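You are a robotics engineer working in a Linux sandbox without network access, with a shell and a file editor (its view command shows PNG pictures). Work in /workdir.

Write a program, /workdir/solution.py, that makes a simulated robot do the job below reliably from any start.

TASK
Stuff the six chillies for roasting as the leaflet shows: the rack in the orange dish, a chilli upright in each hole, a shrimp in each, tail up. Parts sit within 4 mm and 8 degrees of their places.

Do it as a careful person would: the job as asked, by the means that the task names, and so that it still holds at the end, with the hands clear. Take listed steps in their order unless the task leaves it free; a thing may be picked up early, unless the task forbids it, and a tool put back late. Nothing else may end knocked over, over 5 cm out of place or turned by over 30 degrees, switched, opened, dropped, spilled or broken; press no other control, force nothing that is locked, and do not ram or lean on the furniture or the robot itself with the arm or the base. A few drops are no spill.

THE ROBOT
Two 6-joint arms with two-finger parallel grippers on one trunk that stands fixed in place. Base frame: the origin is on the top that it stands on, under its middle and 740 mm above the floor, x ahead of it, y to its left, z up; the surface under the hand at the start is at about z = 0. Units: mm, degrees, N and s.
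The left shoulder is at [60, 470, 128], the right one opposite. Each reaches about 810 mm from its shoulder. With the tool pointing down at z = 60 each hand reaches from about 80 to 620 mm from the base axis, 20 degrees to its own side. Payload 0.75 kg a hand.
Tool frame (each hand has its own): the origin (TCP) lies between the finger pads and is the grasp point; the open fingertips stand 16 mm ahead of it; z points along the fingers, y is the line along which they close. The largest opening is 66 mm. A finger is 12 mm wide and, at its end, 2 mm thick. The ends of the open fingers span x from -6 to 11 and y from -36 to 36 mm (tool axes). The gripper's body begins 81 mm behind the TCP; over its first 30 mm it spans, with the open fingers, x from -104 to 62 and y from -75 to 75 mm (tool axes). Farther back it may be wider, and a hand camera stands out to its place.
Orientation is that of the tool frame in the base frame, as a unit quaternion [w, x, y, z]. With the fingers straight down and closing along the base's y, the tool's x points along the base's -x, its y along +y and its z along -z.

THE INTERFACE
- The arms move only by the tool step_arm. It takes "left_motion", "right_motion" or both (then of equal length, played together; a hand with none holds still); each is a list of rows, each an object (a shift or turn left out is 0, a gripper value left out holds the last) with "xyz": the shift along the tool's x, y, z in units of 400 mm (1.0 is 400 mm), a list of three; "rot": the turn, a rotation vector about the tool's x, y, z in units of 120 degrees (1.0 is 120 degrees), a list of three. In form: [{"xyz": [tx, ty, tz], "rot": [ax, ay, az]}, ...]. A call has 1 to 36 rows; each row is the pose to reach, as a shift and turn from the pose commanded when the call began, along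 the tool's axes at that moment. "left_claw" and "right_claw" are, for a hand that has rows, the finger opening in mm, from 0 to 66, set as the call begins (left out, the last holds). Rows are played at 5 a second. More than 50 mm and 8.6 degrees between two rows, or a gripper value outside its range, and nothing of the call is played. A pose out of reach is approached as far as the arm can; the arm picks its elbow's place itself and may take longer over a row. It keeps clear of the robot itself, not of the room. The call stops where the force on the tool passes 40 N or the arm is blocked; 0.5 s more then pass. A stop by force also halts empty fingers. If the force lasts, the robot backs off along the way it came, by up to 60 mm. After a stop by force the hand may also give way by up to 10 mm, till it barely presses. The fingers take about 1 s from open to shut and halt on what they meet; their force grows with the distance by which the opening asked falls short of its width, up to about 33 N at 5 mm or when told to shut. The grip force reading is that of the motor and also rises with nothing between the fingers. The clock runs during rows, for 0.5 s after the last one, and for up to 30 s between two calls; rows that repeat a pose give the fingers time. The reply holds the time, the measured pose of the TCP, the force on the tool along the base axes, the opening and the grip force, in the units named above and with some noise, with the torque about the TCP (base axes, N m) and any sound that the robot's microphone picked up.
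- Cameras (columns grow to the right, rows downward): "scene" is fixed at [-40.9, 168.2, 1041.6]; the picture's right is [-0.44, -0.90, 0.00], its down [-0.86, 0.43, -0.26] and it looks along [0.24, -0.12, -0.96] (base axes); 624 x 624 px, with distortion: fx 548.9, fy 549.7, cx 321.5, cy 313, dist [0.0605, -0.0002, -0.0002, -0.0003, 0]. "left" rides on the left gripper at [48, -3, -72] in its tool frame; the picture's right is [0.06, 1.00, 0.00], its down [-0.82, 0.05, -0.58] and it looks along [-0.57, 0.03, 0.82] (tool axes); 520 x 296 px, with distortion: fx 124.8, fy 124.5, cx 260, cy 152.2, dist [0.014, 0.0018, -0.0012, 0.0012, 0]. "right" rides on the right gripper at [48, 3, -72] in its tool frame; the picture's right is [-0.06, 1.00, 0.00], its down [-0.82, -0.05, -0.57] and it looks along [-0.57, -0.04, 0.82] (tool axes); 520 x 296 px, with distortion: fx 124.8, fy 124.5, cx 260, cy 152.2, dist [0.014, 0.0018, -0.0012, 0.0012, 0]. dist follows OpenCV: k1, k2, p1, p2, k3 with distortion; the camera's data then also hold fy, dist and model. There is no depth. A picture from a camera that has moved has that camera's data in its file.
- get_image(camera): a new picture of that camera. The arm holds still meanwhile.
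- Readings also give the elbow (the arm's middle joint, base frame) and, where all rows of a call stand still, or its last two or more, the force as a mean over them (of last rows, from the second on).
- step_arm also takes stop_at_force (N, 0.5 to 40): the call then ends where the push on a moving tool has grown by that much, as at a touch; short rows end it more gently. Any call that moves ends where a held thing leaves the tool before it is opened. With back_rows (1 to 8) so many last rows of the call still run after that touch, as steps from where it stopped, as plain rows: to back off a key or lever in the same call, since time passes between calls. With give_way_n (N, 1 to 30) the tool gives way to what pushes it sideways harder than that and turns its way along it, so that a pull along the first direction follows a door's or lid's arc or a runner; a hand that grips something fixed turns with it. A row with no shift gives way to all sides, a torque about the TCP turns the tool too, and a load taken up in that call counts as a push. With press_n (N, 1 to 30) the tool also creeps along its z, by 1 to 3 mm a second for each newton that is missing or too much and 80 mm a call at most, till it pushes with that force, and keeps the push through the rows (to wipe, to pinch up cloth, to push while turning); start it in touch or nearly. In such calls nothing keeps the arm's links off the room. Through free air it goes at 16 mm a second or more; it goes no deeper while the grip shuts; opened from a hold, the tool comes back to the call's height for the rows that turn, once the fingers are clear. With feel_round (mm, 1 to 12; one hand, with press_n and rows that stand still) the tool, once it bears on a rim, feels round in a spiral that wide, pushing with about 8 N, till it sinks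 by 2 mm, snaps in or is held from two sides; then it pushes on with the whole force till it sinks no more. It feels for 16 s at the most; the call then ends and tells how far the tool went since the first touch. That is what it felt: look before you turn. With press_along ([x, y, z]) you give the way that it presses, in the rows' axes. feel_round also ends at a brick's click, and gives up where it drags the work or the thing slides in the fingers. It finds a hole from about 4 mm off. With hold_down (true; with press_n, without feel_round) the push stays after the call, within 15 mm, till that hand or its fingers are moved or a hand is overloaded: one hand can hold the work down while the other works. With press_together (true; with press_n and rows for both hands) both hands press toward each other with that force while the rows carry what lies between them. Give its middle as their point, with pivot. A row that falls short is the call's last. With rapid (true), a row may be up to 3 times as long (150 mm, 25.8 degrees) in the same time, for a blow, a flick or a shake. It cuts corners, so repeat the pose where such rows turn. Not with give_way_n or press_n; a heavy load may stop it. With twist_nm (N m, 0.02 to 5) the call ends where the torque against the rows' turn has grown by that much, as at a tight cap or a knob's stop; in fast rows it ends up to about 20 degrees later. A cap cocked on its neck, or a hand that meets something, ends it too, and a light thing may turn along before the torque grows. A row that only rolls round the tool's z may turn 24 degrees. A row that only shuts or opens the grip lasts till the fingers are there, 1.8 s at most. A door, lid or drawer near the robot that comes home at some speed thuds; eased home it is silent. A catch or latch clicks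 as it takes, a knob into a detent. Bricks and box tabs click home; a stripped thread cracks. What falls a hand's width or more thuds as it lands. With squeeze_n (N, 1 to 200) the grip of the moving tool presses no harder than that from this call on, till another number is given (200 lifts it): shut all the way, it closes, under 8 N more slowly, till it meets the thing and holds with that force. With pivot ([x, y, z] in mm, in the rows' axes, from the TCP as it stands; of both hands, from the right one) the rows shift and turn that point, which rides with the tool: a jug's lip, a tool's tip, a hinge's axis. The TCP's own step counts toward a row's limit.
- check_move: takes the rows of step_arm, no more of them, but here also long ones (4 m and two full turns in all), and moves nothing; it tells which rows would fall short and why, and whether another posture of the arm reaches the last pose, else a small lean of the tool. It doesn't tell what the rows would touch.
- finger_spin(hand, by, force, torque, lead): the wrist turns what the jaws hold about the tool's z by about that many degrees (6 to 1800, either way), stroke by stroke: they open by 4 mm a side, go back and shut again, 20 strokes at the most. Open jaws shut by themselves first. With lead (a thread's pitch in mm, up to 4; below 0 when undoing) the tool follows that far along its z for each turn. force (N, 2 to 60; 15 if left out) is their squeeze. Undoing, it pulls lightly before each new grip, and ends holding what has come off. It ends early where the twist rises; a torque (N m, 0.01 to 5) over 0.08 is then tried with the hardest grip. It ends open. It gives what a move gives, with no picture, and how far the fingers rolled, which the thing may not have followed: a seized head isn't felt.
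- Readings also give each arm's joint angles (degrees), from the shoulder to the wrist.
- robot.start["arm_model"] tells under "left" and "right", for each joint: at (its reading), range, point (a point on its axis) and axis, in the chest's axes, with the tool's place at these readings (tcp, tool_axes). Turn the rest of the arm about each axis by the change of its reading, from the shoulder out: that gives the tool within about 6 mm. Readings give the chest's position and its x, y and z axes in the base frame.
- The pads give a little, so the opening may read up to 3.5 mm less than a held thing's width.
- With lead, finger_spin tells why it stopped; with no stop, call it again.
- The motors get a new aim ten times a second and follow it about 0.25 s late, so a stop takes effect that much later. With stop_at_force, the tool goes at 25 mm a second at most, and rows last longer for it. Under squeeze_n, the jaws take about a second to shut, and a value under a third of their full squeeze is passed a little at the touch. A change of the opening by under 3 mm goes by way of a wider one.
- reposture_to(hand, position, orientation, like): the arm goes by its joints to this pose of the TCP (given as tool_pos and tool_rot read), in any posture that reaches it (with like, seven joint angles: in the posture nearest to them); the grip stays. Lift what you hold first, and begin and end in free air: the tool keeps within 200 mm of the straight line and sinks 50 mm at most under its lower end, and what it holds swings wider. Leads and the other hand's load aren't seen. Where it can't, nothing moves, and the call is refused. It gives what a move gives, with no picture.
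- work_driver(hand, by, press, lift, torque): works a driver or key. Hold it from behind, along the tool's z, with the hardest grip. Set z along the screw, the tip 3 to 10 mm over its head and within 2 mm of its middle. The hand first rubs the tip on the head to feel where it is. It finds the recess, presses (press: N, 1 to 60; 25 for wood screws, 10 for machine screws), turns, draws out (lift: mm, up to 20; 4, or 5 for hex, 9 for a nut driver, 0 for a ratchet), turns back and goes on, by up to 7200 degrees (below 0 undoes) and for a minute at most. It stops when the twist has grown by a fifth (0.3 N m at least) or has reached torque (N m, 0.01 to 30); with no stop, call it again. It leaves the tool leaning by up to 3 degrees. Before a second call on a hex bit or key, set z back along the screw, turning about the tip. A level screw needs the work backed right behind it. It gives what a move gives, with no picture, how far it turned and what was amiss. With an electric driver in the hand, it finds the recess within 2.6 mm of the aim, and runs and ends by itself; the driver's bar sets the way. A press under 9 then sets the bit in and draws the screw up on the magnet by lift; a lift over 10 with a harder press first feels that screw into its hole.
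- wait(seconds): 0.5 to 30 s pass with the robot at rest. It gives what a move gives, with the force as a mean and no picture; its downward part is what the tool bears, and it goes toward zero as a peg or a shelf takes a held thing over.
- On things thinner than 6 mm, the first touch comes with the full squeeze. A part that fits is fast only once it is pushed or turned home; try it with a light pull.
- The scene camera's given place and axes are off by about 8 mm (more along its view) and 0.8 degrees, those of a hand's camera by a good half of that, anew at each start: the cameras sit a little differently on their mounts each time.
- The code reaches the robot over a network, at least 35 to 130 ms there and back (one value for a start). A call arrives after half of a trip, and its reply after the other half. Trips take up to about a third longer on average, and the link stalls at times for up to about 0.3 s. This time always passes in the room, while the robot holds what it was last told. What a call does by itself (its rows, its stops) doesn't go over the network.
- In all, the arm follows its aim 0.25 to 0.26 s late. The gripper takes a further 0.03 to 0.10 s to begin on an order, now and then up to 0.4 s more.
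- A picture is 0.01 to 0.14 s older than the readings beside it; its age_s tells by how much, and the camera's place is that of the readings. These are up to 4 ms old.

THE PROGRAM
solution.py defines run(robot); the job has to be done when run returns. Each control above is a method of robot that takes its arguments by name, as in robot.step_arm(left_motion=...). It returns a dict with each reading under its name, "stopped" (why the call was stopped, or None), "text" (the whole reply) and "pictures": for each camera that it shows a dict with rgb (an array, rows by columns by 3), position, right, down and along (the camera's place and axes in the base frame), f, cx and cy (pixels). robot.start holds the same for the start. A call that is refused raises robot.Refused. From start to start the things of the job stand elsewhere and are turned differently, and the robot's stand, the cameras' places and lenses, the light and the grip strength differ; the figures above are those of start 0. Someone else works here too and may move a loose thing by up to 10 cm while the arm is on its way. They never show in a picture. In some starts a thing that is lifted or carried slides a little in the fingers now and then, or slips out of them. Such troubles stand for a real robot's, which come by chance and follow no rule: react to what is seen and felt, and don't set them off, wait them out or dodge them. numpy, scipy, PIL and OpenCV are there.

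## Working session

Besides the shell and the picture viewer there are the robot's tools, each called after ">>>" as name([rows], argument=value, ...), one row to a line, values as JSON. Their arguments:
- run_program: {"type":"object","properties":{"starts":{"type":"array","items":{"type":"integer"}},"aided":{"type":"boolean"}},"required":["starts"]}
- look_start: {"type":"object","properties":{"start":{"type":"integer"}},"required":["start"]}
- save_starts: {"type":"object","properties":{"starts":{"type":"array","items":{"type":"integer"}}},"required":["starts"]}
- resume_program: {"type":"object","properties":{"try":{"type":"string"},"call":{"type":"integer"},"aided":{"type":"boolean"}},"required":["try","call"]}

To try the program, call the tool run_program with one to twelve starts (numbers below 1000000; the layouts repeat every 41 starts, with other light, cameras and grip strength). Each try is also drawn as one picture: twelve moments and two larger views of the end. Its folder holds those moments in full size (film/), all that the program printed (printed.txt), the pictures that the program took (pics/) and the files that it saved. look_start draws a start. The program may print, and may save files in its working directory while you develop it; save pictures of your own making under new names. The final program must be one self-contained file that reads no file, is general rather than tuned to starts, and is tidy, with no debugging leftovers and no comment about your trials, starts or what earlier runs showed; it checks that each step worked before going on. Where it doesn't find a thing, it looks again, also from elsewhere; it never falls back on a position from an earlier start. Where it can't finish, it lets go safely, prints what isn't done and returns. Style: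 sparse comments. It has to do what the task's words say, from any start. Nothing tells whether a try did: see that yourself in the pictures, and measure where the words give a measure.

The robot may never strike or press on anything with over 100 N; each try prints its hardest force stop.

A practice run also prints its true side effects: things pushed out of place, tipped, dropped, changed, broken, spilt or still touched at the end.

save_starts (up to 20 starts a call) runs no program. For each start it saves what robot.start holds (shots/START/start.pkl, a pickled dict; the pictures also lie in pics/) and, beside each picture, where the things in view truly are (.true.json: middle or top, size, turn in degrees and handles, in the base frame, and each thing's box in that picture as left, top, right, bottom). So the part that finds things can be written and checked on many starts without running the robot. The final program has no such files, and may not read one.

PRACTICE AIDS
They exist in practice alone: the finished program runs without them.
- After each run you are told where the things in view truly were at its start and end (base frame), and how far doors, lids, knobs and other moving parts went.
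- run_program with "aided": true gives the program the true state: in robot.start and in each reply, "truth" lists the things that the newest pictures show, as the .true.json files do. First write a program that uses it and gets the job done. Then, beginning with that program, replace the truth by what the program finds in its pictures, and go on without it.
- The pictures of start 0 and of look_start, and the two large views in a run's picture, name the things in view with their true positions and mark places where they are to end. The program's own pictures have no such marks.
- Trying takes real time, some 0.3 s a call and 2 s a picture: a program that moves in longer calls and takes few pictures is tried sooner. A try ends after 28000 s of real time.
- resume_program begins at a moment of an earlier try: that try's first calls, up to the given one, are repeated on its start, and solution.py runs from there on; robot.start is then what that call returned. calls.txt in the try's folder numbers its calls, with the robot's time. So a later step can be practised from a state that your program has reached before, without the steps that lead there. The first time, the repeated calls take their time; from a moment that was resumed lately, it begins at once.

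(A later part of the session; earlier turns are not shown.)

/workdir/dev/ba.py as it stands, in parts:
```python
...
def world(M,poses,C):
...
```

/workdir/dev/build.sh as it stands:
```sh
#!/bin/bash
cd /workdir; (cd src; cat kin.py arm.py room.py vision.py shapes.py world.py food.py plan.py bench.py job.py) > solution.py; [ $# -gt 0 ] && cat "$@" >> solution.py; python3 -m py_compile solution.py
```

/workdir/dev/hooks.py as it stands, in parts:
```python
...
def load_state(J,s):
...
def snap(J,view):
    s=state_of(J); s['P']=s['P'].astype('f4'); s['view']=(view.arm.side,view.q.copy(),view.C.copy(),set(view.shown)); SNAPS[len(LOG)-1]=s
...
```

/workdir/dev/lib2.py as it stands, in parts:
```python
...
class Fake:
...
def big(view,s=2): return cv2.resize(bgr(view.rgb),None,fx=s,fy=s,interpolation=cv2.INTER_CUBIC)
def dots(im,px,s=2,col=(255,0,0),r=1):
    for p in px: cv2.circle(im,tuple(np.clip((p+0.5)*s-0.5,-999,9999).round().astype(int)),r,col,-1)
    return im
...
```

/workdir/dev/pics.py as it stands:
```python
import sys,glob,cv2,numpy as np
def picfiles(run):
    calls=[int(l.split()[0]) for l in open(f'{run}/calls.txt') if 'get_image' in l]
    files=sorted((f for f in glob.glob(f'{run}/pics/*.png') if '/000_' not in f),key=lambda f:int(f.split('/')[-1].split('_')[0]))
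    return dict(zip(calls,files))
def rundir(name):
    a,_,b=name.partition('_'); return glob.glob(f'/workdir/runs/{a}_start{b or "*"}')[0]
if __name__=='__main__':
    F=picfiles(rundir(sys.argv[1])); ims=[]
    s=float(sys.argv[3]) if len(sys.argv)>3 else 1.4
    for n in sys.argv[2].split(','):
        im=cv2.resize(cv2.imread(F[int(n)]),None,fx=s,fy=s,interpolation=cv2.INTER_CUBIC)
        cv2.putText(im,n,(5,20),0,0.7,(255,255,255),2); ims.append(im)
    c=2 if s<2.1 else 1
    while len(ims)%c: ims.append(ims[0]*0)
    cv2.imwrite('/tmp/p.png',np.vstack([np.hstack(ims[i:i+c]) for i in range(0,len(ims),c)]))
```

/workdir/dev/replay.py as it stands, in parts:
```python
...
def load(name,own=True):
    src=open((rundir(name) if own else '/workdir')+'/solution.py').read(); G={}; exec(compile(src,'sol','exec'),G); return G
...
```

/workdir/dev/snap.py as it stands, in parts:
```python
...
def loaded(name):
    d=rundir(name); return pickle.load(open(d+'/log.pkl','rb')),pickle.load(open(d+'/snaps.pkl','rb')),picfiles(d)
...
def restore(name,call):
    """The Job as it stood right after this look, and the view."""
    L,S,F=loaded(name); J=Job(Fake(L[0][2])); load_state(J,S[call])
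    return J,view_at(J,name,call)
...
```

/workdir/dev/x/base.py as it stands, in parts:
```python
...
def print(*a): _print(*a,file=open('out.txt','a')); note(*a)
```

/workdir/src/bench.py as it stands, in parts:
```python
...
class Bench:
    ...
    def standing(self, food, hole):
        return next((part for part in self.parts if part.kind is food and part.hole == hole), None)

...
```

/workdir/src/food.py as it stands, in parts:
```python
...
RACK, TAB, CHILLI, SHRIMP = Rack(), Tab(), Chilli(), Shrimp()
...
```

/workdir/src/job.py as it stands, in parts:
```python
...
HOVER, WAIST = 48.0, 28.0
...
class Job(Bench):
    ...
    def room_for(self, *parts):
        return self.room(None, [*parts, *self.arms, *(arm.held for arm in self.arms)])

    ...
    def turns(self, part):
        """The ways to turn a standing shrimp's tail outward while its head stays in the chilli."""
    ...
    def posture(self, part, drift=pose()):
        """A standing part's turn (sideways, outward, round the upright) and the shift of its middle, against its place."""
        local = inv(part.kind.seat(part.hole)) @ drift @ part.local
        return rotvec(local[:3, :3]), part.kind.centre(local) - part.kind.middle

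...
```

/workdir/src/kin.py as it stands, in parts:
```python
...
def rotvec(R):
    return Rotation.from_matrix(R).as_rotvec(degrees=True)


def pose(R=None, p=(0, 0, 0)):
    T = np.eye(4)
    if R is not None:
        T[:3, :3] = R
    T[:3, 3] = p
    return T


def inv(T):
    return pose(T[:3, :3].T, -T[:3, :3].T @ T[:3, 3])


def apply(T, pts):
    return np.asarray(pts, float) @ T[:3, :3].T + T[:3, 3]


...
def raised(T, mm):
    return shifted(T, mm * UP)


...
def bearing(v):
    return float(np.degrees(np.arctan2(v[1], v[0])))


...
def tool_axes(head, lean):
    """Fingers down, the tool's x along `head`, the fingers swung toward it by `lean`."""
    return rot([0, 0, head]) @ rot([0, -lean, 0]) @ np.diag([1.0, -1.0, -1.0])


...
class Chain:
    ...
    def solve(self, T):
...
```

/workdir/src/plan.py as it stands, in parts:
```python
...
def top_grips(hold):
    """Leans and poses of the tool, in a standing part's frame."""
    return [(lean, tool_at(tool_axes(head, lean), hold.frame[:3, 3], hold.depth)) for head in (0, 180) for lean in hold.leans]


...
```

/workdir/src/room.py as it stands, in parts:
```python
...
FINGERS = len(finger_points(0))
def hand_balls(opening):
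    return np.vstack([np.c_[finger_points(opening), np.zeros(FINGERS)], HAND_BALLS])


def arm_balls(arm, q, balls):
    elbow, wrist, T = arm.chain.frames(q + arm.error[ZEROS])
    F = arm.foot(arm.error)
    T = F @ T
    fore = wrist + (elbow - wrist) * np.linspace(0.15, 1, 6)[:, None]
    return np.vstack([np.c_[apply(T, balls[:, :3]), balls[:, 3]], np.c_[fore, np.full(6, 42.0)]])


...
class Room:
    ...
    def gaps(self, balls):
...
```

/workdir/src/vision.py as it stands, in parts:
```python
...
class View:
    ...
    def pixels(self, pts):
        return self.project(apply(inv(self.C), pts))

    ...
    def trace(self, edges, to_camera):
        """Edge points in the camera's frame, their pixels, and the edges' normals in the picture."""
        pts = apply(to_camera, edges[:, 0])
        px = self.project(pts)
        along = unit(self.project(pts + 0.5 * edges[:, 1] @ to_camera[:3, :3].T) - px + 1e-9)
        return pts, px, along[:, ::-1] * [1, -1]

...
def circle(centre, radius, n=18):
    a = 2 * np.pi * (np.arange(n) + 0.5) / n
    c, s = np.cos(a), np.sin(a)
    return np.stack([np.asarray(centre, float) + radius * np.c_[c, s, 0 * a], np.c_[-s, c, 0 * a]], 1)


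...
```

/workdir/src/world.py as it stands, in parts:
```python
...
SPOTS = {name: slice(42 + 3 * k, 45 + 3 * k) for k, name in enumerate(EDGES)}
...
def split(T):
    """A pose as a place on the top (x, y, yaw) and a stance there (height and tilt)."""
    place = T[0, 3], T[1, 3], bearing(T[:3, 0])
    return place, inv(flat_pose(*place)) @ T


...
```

View /tmp/o.png

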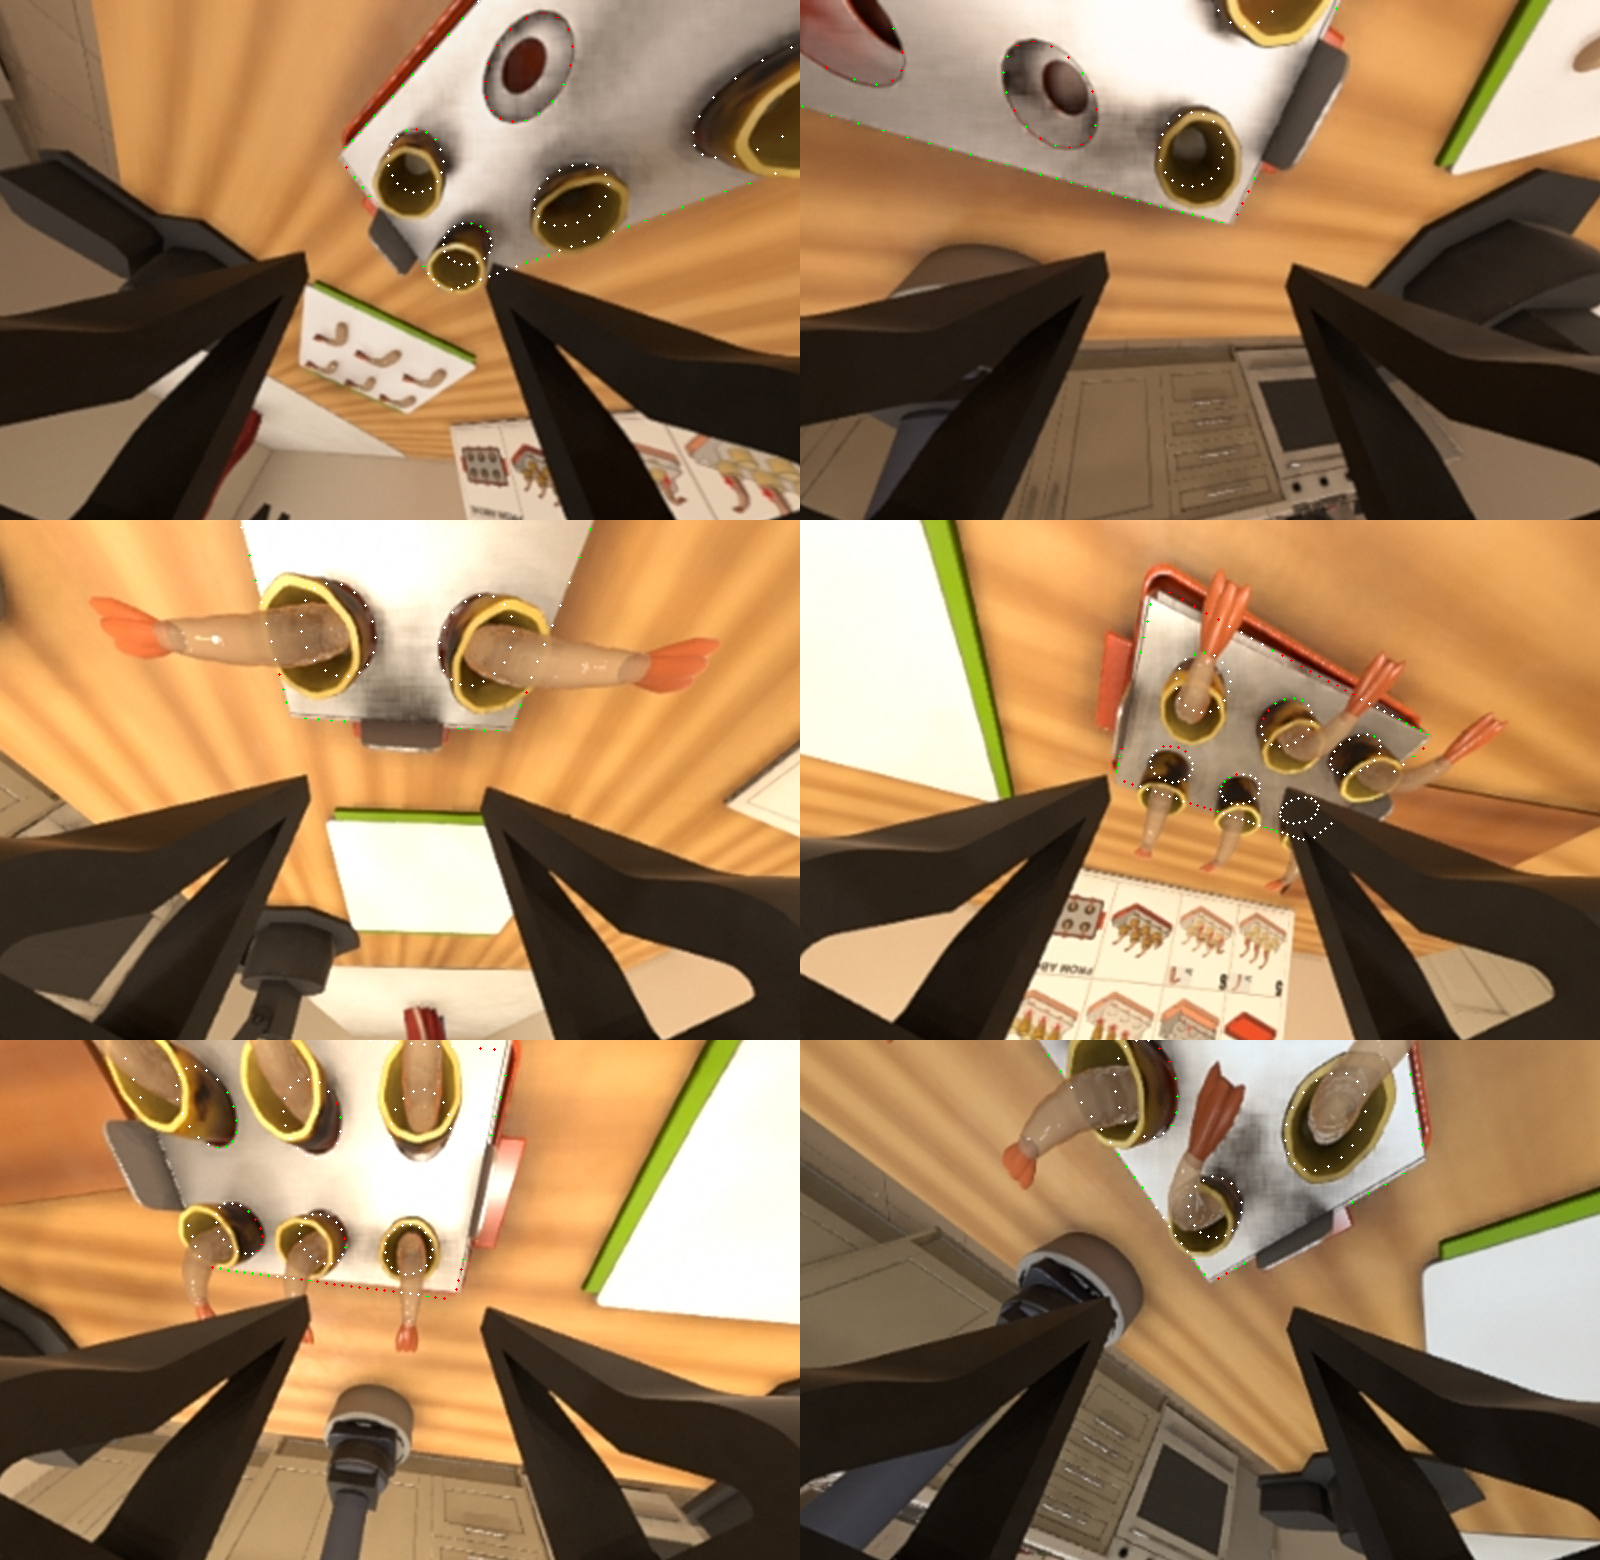

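```bash
cd /workdir; cat > dev/y2.py <<'E'
exec(open('/workdir/dev/snap.py').read())
for name,call,hole in (('027_10',356,3),('027_10',607,None),('027_13',453,5)):
    M=pickle.load(open(rundir(name)+'/marks.pkl','rb')); L,S,F=loaded(name)
    if hole is None:
        hole=int([l.split()[3] for l in open(rundir(name)+'/trace.txt') if l.split()[:1]==[str(call)] and l.split()[2]=='nestle'][0])
    J=Job(Fake(L[0][2])); load_state(J,M[call]); part=J.standing(SHRIMP,hole)
    print(name,hole,part.centre,J.posture(part)[0],'rack',J.world.x[SPOTS['rack']])
    ways=list(J.turns(part)); print('ways',[(round(c),len(p)) for c,p in ways])
    room,hold=J.room_for(part),SHRIMP.top
    def why(arm,poses,opening):
        last=None
        for k,T in enumerate(poses):
            q=arm.solve(T)
            if q is None: return f'reach@{k}/{len(poses)}'
            if last is not None and np.abs(q-last).max()>50: return f'jump@{k}'
            g=room.gaps(arm_balls(arm,q,hand_balls(opening))); last=q
            if g[:FINGERS].min()<1: return f'fing@{k}:{g[:FINGERS].min():.0f}'
            if g[FINGERS:].min()<4: return f'body@{k}:{g[FINGERS:].min():.0f}'
        return 'ok'
    for arm in J.arms:
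        for k,(lean,grip) in enumerate(top_grips(hold)):
            a=why(arm,[part.T@grip,raised(part.T,HOVER)@grip],hold.opening)
            print('  ',arm.side,k//7,lean,a,*([why(arm,[T@grip for T in p],hold.release) for c,p in ways] if a=='ok' else []))
E
export OMP_NUM_THREADS=1; python3 dev/y2.py | cut -c1-130; grep -n "LIMITS" src/kin.py | head -3
```

```text
027_10 3 [163.8    2.86  72.11] [-20.41   4.6  -92.46] rack [185.58 -77.09 -98.41]
ways [(5, 16), (8, 16), (12, 16), (11, 38), (14, 38), (18, 38)]
   right 0 -30 ok reach@1/16 reach@1/16 reach@1/16 reach@1/38 reach@1/38 reach@1/38
   right 0 -20 ok reach@1/16 reach@1/16 reach@1/16 reach@1/38 reach@1/38 reach@1/38
   right 0 -10 body@0:2
   right 0 0 body@0:-4
   right 0 10 body@0:-3
   right 0 20 body@0:1
   right 0 30 body@0:0
   right 1 -30 body@0:0
   right 1 -20 body@0:0
   right 1 -10 body@0:-6
   right 1 0 body@0:-2
   right 1 10 body@0:3
   right 1 20 ok body@8:-1 body@8:-1 body@8:-1 reach@23/38 reach@23/38 reach@23/38
   right 1 30 ok reach@1/16 reach@1/16 reach@1/16 reach@1/38 reach@1/38 reach@1/38
   left 0 -30 ok body@7:4 body@7:4 body@7:4 reach@17/38 reach@16/38 reach@16/38
   left 0 -20 ok body@9:3 body@9:3 body@9:3 reach@20/38 reach@20/38 reach@20/38
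   left 0 -10 body@0:-2
   left 0 0 body@0:-11
   left 0 10 body@0:-15
   left 0 20 body@0:-20
   left 0 30 reach@0/2
   left 1 -30 reach@0/2
   left 1 -20 body@0:-19
   left 1 -10 body@0:-14
   left 1 0 body@0:-10
   left 1 10 body@0:-0
   left 1 20 ok reach@3/16 reach@3/16 reach@3/16 body@27:1 body@27:1 reach@20/38
   left 1 30 ok reach@4/16 reach@4/16 reach@4/16 reach@16/38 reach@16/38 reach@15/38
027_10 3 [172.2   -8.27  74.08] [ -25.45   11.69 -154.74] rack [180.4  -78.62 -99.1 ]
ways [(7, 24), (11, 24), (15, 24), (8, 30), (12, 30), (16, 30)]
   right 0 -30 ok reach@6/24 reach@5/24 reach@5/24 body@19:2 body@19:2 body@19:2
   right 0 -20 body@0:-9
   right 0 -10 body@0:-28
   right 0 0 body@0:-44
   right 0 10 body@0:-53
   right 0 20 fing@0:1
   right 0 30 fing@0:-5
   right 1 -30 body@0:-85
   right 1 -20 body@0:-69
   right 1 -10 body@0:-39
   right 1 0 body@0:-6
   right 1 10 ok body@17:-10 body@17:-10 body@17:-10 reach@14/30 reach@14/30 reach@14/30
   right 1 20 ok body@15:1 body@15:1 body@15:1 reach@15/30 reach@15/30 reach@15/30
   right 1 30 ok reach@5/24 reach@5/24 reach@4/24 reach@15/30 reach@15/30 reach@15/30
   left 0 -30 ok body@15:3 body@15:3 body@15:3 reach@9/30 reach@9/30 reach@8/30
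   left 0 -20 body@0:-10
   left 0 -10 body@0:-28
   left 0 0 body@0:-44
   left 0 10 body@0:-54
   left 0 20 fing@0:1
   left 0 30 fing@0:-6
   left 1 -30 body@0:-86
   left 1 -20 body@0:-69
   left 1 -10 body@0:-40
   left 1 0 body@0:-9
   left 1 10 ok reach@11/24 reach@11/24 reach@11/24 body@21:-1 body@21:-1 body@21:-1
   left 1 20 ok reach@11/24 reach@11/24 reach@11/24 body@18:2 body@18:2 body@18:2
   left 1 30 ok reach@12/24 reach@12/24 reach@12/24 reach@9/30 reach@8/30 reach@8/30
027_13 5 [173.97 -17.85  71.72] [ -13.2    16.62 -157.34] rack [195.68  23.07 -98.71]
ways [(9, 24), (11, 24), (15, 24), (8, 30), (12, 30), (16, 30)]
   right 0 -30 ok reach@5/24 reach@5/24 reach@4/24 body@21:-7 body@21:-7 body@21:-7
   right 0 -20 ok reach@8/24 reach@8/24 reach@8/24 body@23:4 body@23:4 body@23:4
   right 0 -10 body@0:-8
   right 0 0 body@0:-26
   right 0 10 body@0:-41
   right 0 20 body@0:-49
   right 0 30 body@0:-74
   right 1 -30 body@0:-68
   right 1 -20 body@0:-38
   right 1 -10 body@0:-8
   right 1 0 ok body@19:-1 body@19:-1 body@19:-1 reach@15/30 reach@15/30 reach@15/30
   right 1 10 ok body@17:-4 body@17:-4 body@17:-4 reach@15/30 reach@15/30 reach@15/30
   right 1 20 ok body@17:-10 body@17:-10 body@17:-10 reach@15/30 reach@15/30 reach@15/30
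   right 1 30 ok reach@5/24 reach@5/24 reach@4/24 reach@16/30 reach@16/30 reach@16/30
   left 0 -30 ok body@16:2 body@16:2 body@16:2 reach@8/30 reach@8/30 reach@7/30
   left 0 -20 ok body@19:-1 body@19:-2 body@19:-2 reach@11/30 reach@11/30 reach@12/30
   left 0 -10 body@0:-7
   left 0 0 body@0:-26
   left 0 10 body@0:-41
   left 0 20 body@0:-49
   left 0 30 body@0:-74
   left 1 -30 body@0:-68
   left 1 -20 body@0:-41
   left 1 -10 body@0:-11
   left 1 0 ok reach@12/24 reach@12/24 reach@12/24 body@22:3 body@22:3 body@22:3
   left 1 10 ok reach@12/24 reach@12/24 reach@12/24 body@22:-3 body@22:-3 body@22:-3
   left 1 20 ok reach@12/24 reach@12/24 reach@12/24 body@20:3 reach@12/30 reach@11/30
   left 1 30 ok reach@12/24 reach@12/24 reach@12/24 reach@8/30 reach@7/30 reach@7/30
93:LIMITS = np.array([[-175, 175], [-104, 70], [2, 178], [-175, 175], [-105, 126], [-175, 175]], float)
```

```bash
cd /workdir; grep -l check_move dev/*.py dev/x/*.py runs/*/calls.txt 2>/dev/null | head; cat dev/x/base.py | head -40; cat > dev/x/pole.py <<'E'

def run(robot):
    J=Job(robot); arm=J.arms[0]
    from scipy.spatial.transform import Rotation as Ro
    def rows(Ts): return [{"xyz":((inv(arm.command)@T)[:3,3]/400).tolist(),"rot":(rotvec((inv(arm.command)@T)[:3,:3])/120).tolist()} for T in Ts]
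    print(arm.T[:3,3])
    for head in (0,90,180):
      for z in (90,140):
        Ts=[pose(tool_axes(180,0),[260,-18,200]),pose(tool_axes((180+head)/2,0),[260,-10,z]),pose(tool_axes(head,0),[260,0,z])]+[pose(tool_axes(head,0),[x,0,z]) for x in range(220,59,-10)]
        r=robot.check_move(right_motion=rows(Ts))
        print(head,z,r['text'][:420].replace('\n',' '))
E
dev/build.sh dev/x/pole.py
```

```text
dev/e11.py
dev/e12.py
dev/hooks.py
runs/015_start3/calls.txt
runs/019_start3/calls.txt

def truth_of(J,hole,T=None):
    T=T or STATE['truth']; r=[t for t in T if t['name']=='chilli rack']
    if r: STATE['rack']=r[0]
    rack=STATE['rack']; a=np.radians(rack['yaw']); X=np.array([np.cos(a),np.sin(a)]); X*=np.sign(-X[1]); Y=np.array([-X[1],X[0]])
    s=1 if hole<3 else -1; H=np.array(rack['centre'][:2])+HOLES[hole][0]*X+HOLES[hole][1]*Y; o=''
    for t in T:
        c=np.array(t['centre'])
        if t['name'][0]=='h' and np.linalg.norm(c[:2]-H)<12: o+=f" C t{t['tilt']} z{c[2]:.0f}"
    for t in T:
        c=np.array(t['centre']); w=np.radians(t['yaw'])
        if t['name'][0]=='w' and np.linalg.norm(c[:2]-20*np.array([np.cos(w),np.sin(w)])-H)<20:
            spin=(t['yaw']-np.degrees(np.arctan2(*(s*Y)[::-1]))+180)%360-180
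            o+=f" | S t{t['tilt']} spin{spin:.0f} out{(c[:2]-H)@Y*s-18:.1f} sd{(c[:2]-H)@X:.1f} z{c[2]:.0f}"
    return o
def peek(J,hole,label,cam='scene'):
    J.robot.get_image(camera=cam); print(f"{label}:{truth_of(J,hole)}")
_print=print
def print(*a): _print(*a,file=open('out.txt','a')); note(*a)
```

>>> run_program(starts=[0])

```text
start 0: the program ran to its end; ended at 0 s after 6 calls; force stops 0; side effects: none; picture: runs/028_start0/film.png
truly, at the start (base frame, mm): roasting dish middle [235.0, 115.0, 13.0], turned -82.0 degrees; chilli rack middle [433.0, 66.0, 35.0], turned -85.0 degrees; hollow chilli middle [201.0, 463.0, 21.0], turned -141.0 degrees; whole shrimp middle [200.0, -135.0, 16.0], turned 175.0 degrees; hollow chilli middle [213.0, 348.0, 21.0], turned -155.0 degrees; whole shrimp middle [174.0, -248.0, 16.0], turned 161.0 degrees; hollow chilli middle [275.0, 471.0, 21.0], turned -158.0 degrees; whole shrimp middle [272.0, -152.0, 16.0], turned 158.0 degrees; hollow chilli middle [287.0, 356.0, 21.0], turned -144.0 degrees; whole shrimp middle [246.0, -265.0, 16.0], turned 172.0 degrees; hollow chilli middle [348.0, 479.0, 21.0], turned -142.0 degrees; whole shrimp middle [344.0, -169.0, 16.0], turned 174.0 degrees; hollow chilli middle [361.0, 364.0, 21.0], turned -153.0 degrees; whole shrimp middle [318.0, -282.0, 16.0], turned 163.0 degrees; shrimp board middle [259.0, -208.0, 4.0], turned -103.0 degrees; chilli board middle [281.0, 414.0, 4.0], turned -84.0 degrees
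truly, at the end (base frame, mm): roasting dish middle [235.0, 115.0, 13.0], turned -82.0 degrees; chilli rack middle [433.0, 66.0, 35.0], turned -85.0 degrees; hollow chilli middle [201.0, 463.0, 21.0], turned -141.0 degrees; whole shrimp middle [200.0, -135.0, 16.0], turned 175.0 degrees; hollow chilli middle [213.0, 348.0, 21.0], turned -155.0 degrees; whole shrimp middle [174.0, -248.0, 16.0], turned 161.0 degrees; hollow chilli middle [275.0, 471.0, 21.0], turned -158.0 degrees; whole shrimp middle [272.0, -152.0, 16.0], turned 158.0 degrees; hollow chilli middle [287.0, 356.0, 21.0], turned -144.0 degrees; whole shrimp middle [246.0, -265.0, 16.0], turned 172.0 degrees; hollow chilli middle [348.0, 479.0, 21.0], turned -142.0 degrees; whole shrimp middle [344.0, -169.0, 16.0], turned 174.0 degrees; hollow chilli middle [361.0, 364.0, 21.0], turned -153.0 degrees; whole shrimp middle [318.0, -282.0, 16.0], turned 163.0 degrees; shrimp board middle [259.0, -208.0, 4.0], turned -103.0 degrees; chilli board middle [281.0, 414.0, 4.0], turned -84.0 degrees
[287.80000021 -18.39999959 210.00000026]
0 90 right hand would fall short: row 17, 18, 19, 20 (row 17: the arm would meet the robot's body; short by 9.0 mm and 0.0 degrees; no clear posture reaches the last pose from here; it does with the tool turned by [0.0, 15.0, 0.0] degrees about the base axes)
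0 140 right hand would fall short: row 19, 20 (row 19: the arm would meet the robot's body; short by 12.0 mm and 0.0 degrees; no clear posture reaches the last pose from here; it does with the tool turned by [-11.0, 11.0, 0.0] degrees about the base axes)
90 90 right hand would fall short: row 18, 19, 20 (row 18: joint 6 at its end (1 is at the shoulder); short by 12.0 mm and 1.0 degrees; no clear posture reaches the last pose from here)
90 140 right hand would fall short: row 18, 19, 20 (row 18: joint 6 at its end (1 is at the shoulder); short by 12.0 mm and 1.0 degrees; no clear posture reaches the last pose from here; it does with the tool turned by [0.0, 15.0, 0.0] degrees about the base axes)
180 90 every row is in reach
180 140 every row is in reach
```

```bash
cd /workdir; cat > dev/y3.py <<'E'
exec(open('/workdir/dev/snap.py').read())
c=[]
for name in ('027_10','027_11','027_13','027_4'):
    L,S,F=loaded(name)
    for k,s in S.items():
        C=s['view'][2]; P=apply(inv(C),[[0,0,0],[0,0,200],[-40,0,300]])
        if np.all(P[:,2]>0.55*np.linalg.norm(P,axis=1)) and np.all(np.abs(P[:,1]/P[:,2])<0.75): c.append((abs(bearing(C[:3,3])),name,k))
c.sort(); print(len(c),c[:2],c[-3:])
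ims=[]
for _,name,k in [c[0],c[len(c)//2],c[-1],c[-6]]:
    J,v=restore(name,k); im=big(v,2); print(name,k,v.C[:3,3])
    for z,r,col in ((0,55,(0,0,255)),(40,55,(0,255,255)),(120,30,(0,255,0)),(200,30,(255,0,0)),(300,30,(255,255,255))):
        im=dots(im,v.pixels(circle([0,0,z],r,40)[:,0]),2,col)
    ims.append(im[:560,120:920])
cv2.imwrite('/tmp/o.png',np.vstack([np.hstack(ims[i:i+2]) for i in (0,2)]))
E
export OMP_NUM_THREADS=1; python3 dev/y3.py
```

```text
8 [(12.599389701290502, '027_10', 191), (13.263995472948995, '027_11', 137)] [(51.369356777180165, '027_4', 319), (55.770219418633275, '027_10', 332), (55.805567597395644, '027_10', 338)]
027_10 191 [241.26 -53.93 140.3 ]
027_4 325 [ 369.1  -461.57  102.28]
027_10 338 [ 369.04 -543.14   94.62]
027_13 131 [307.41  82.61 141.34]
```

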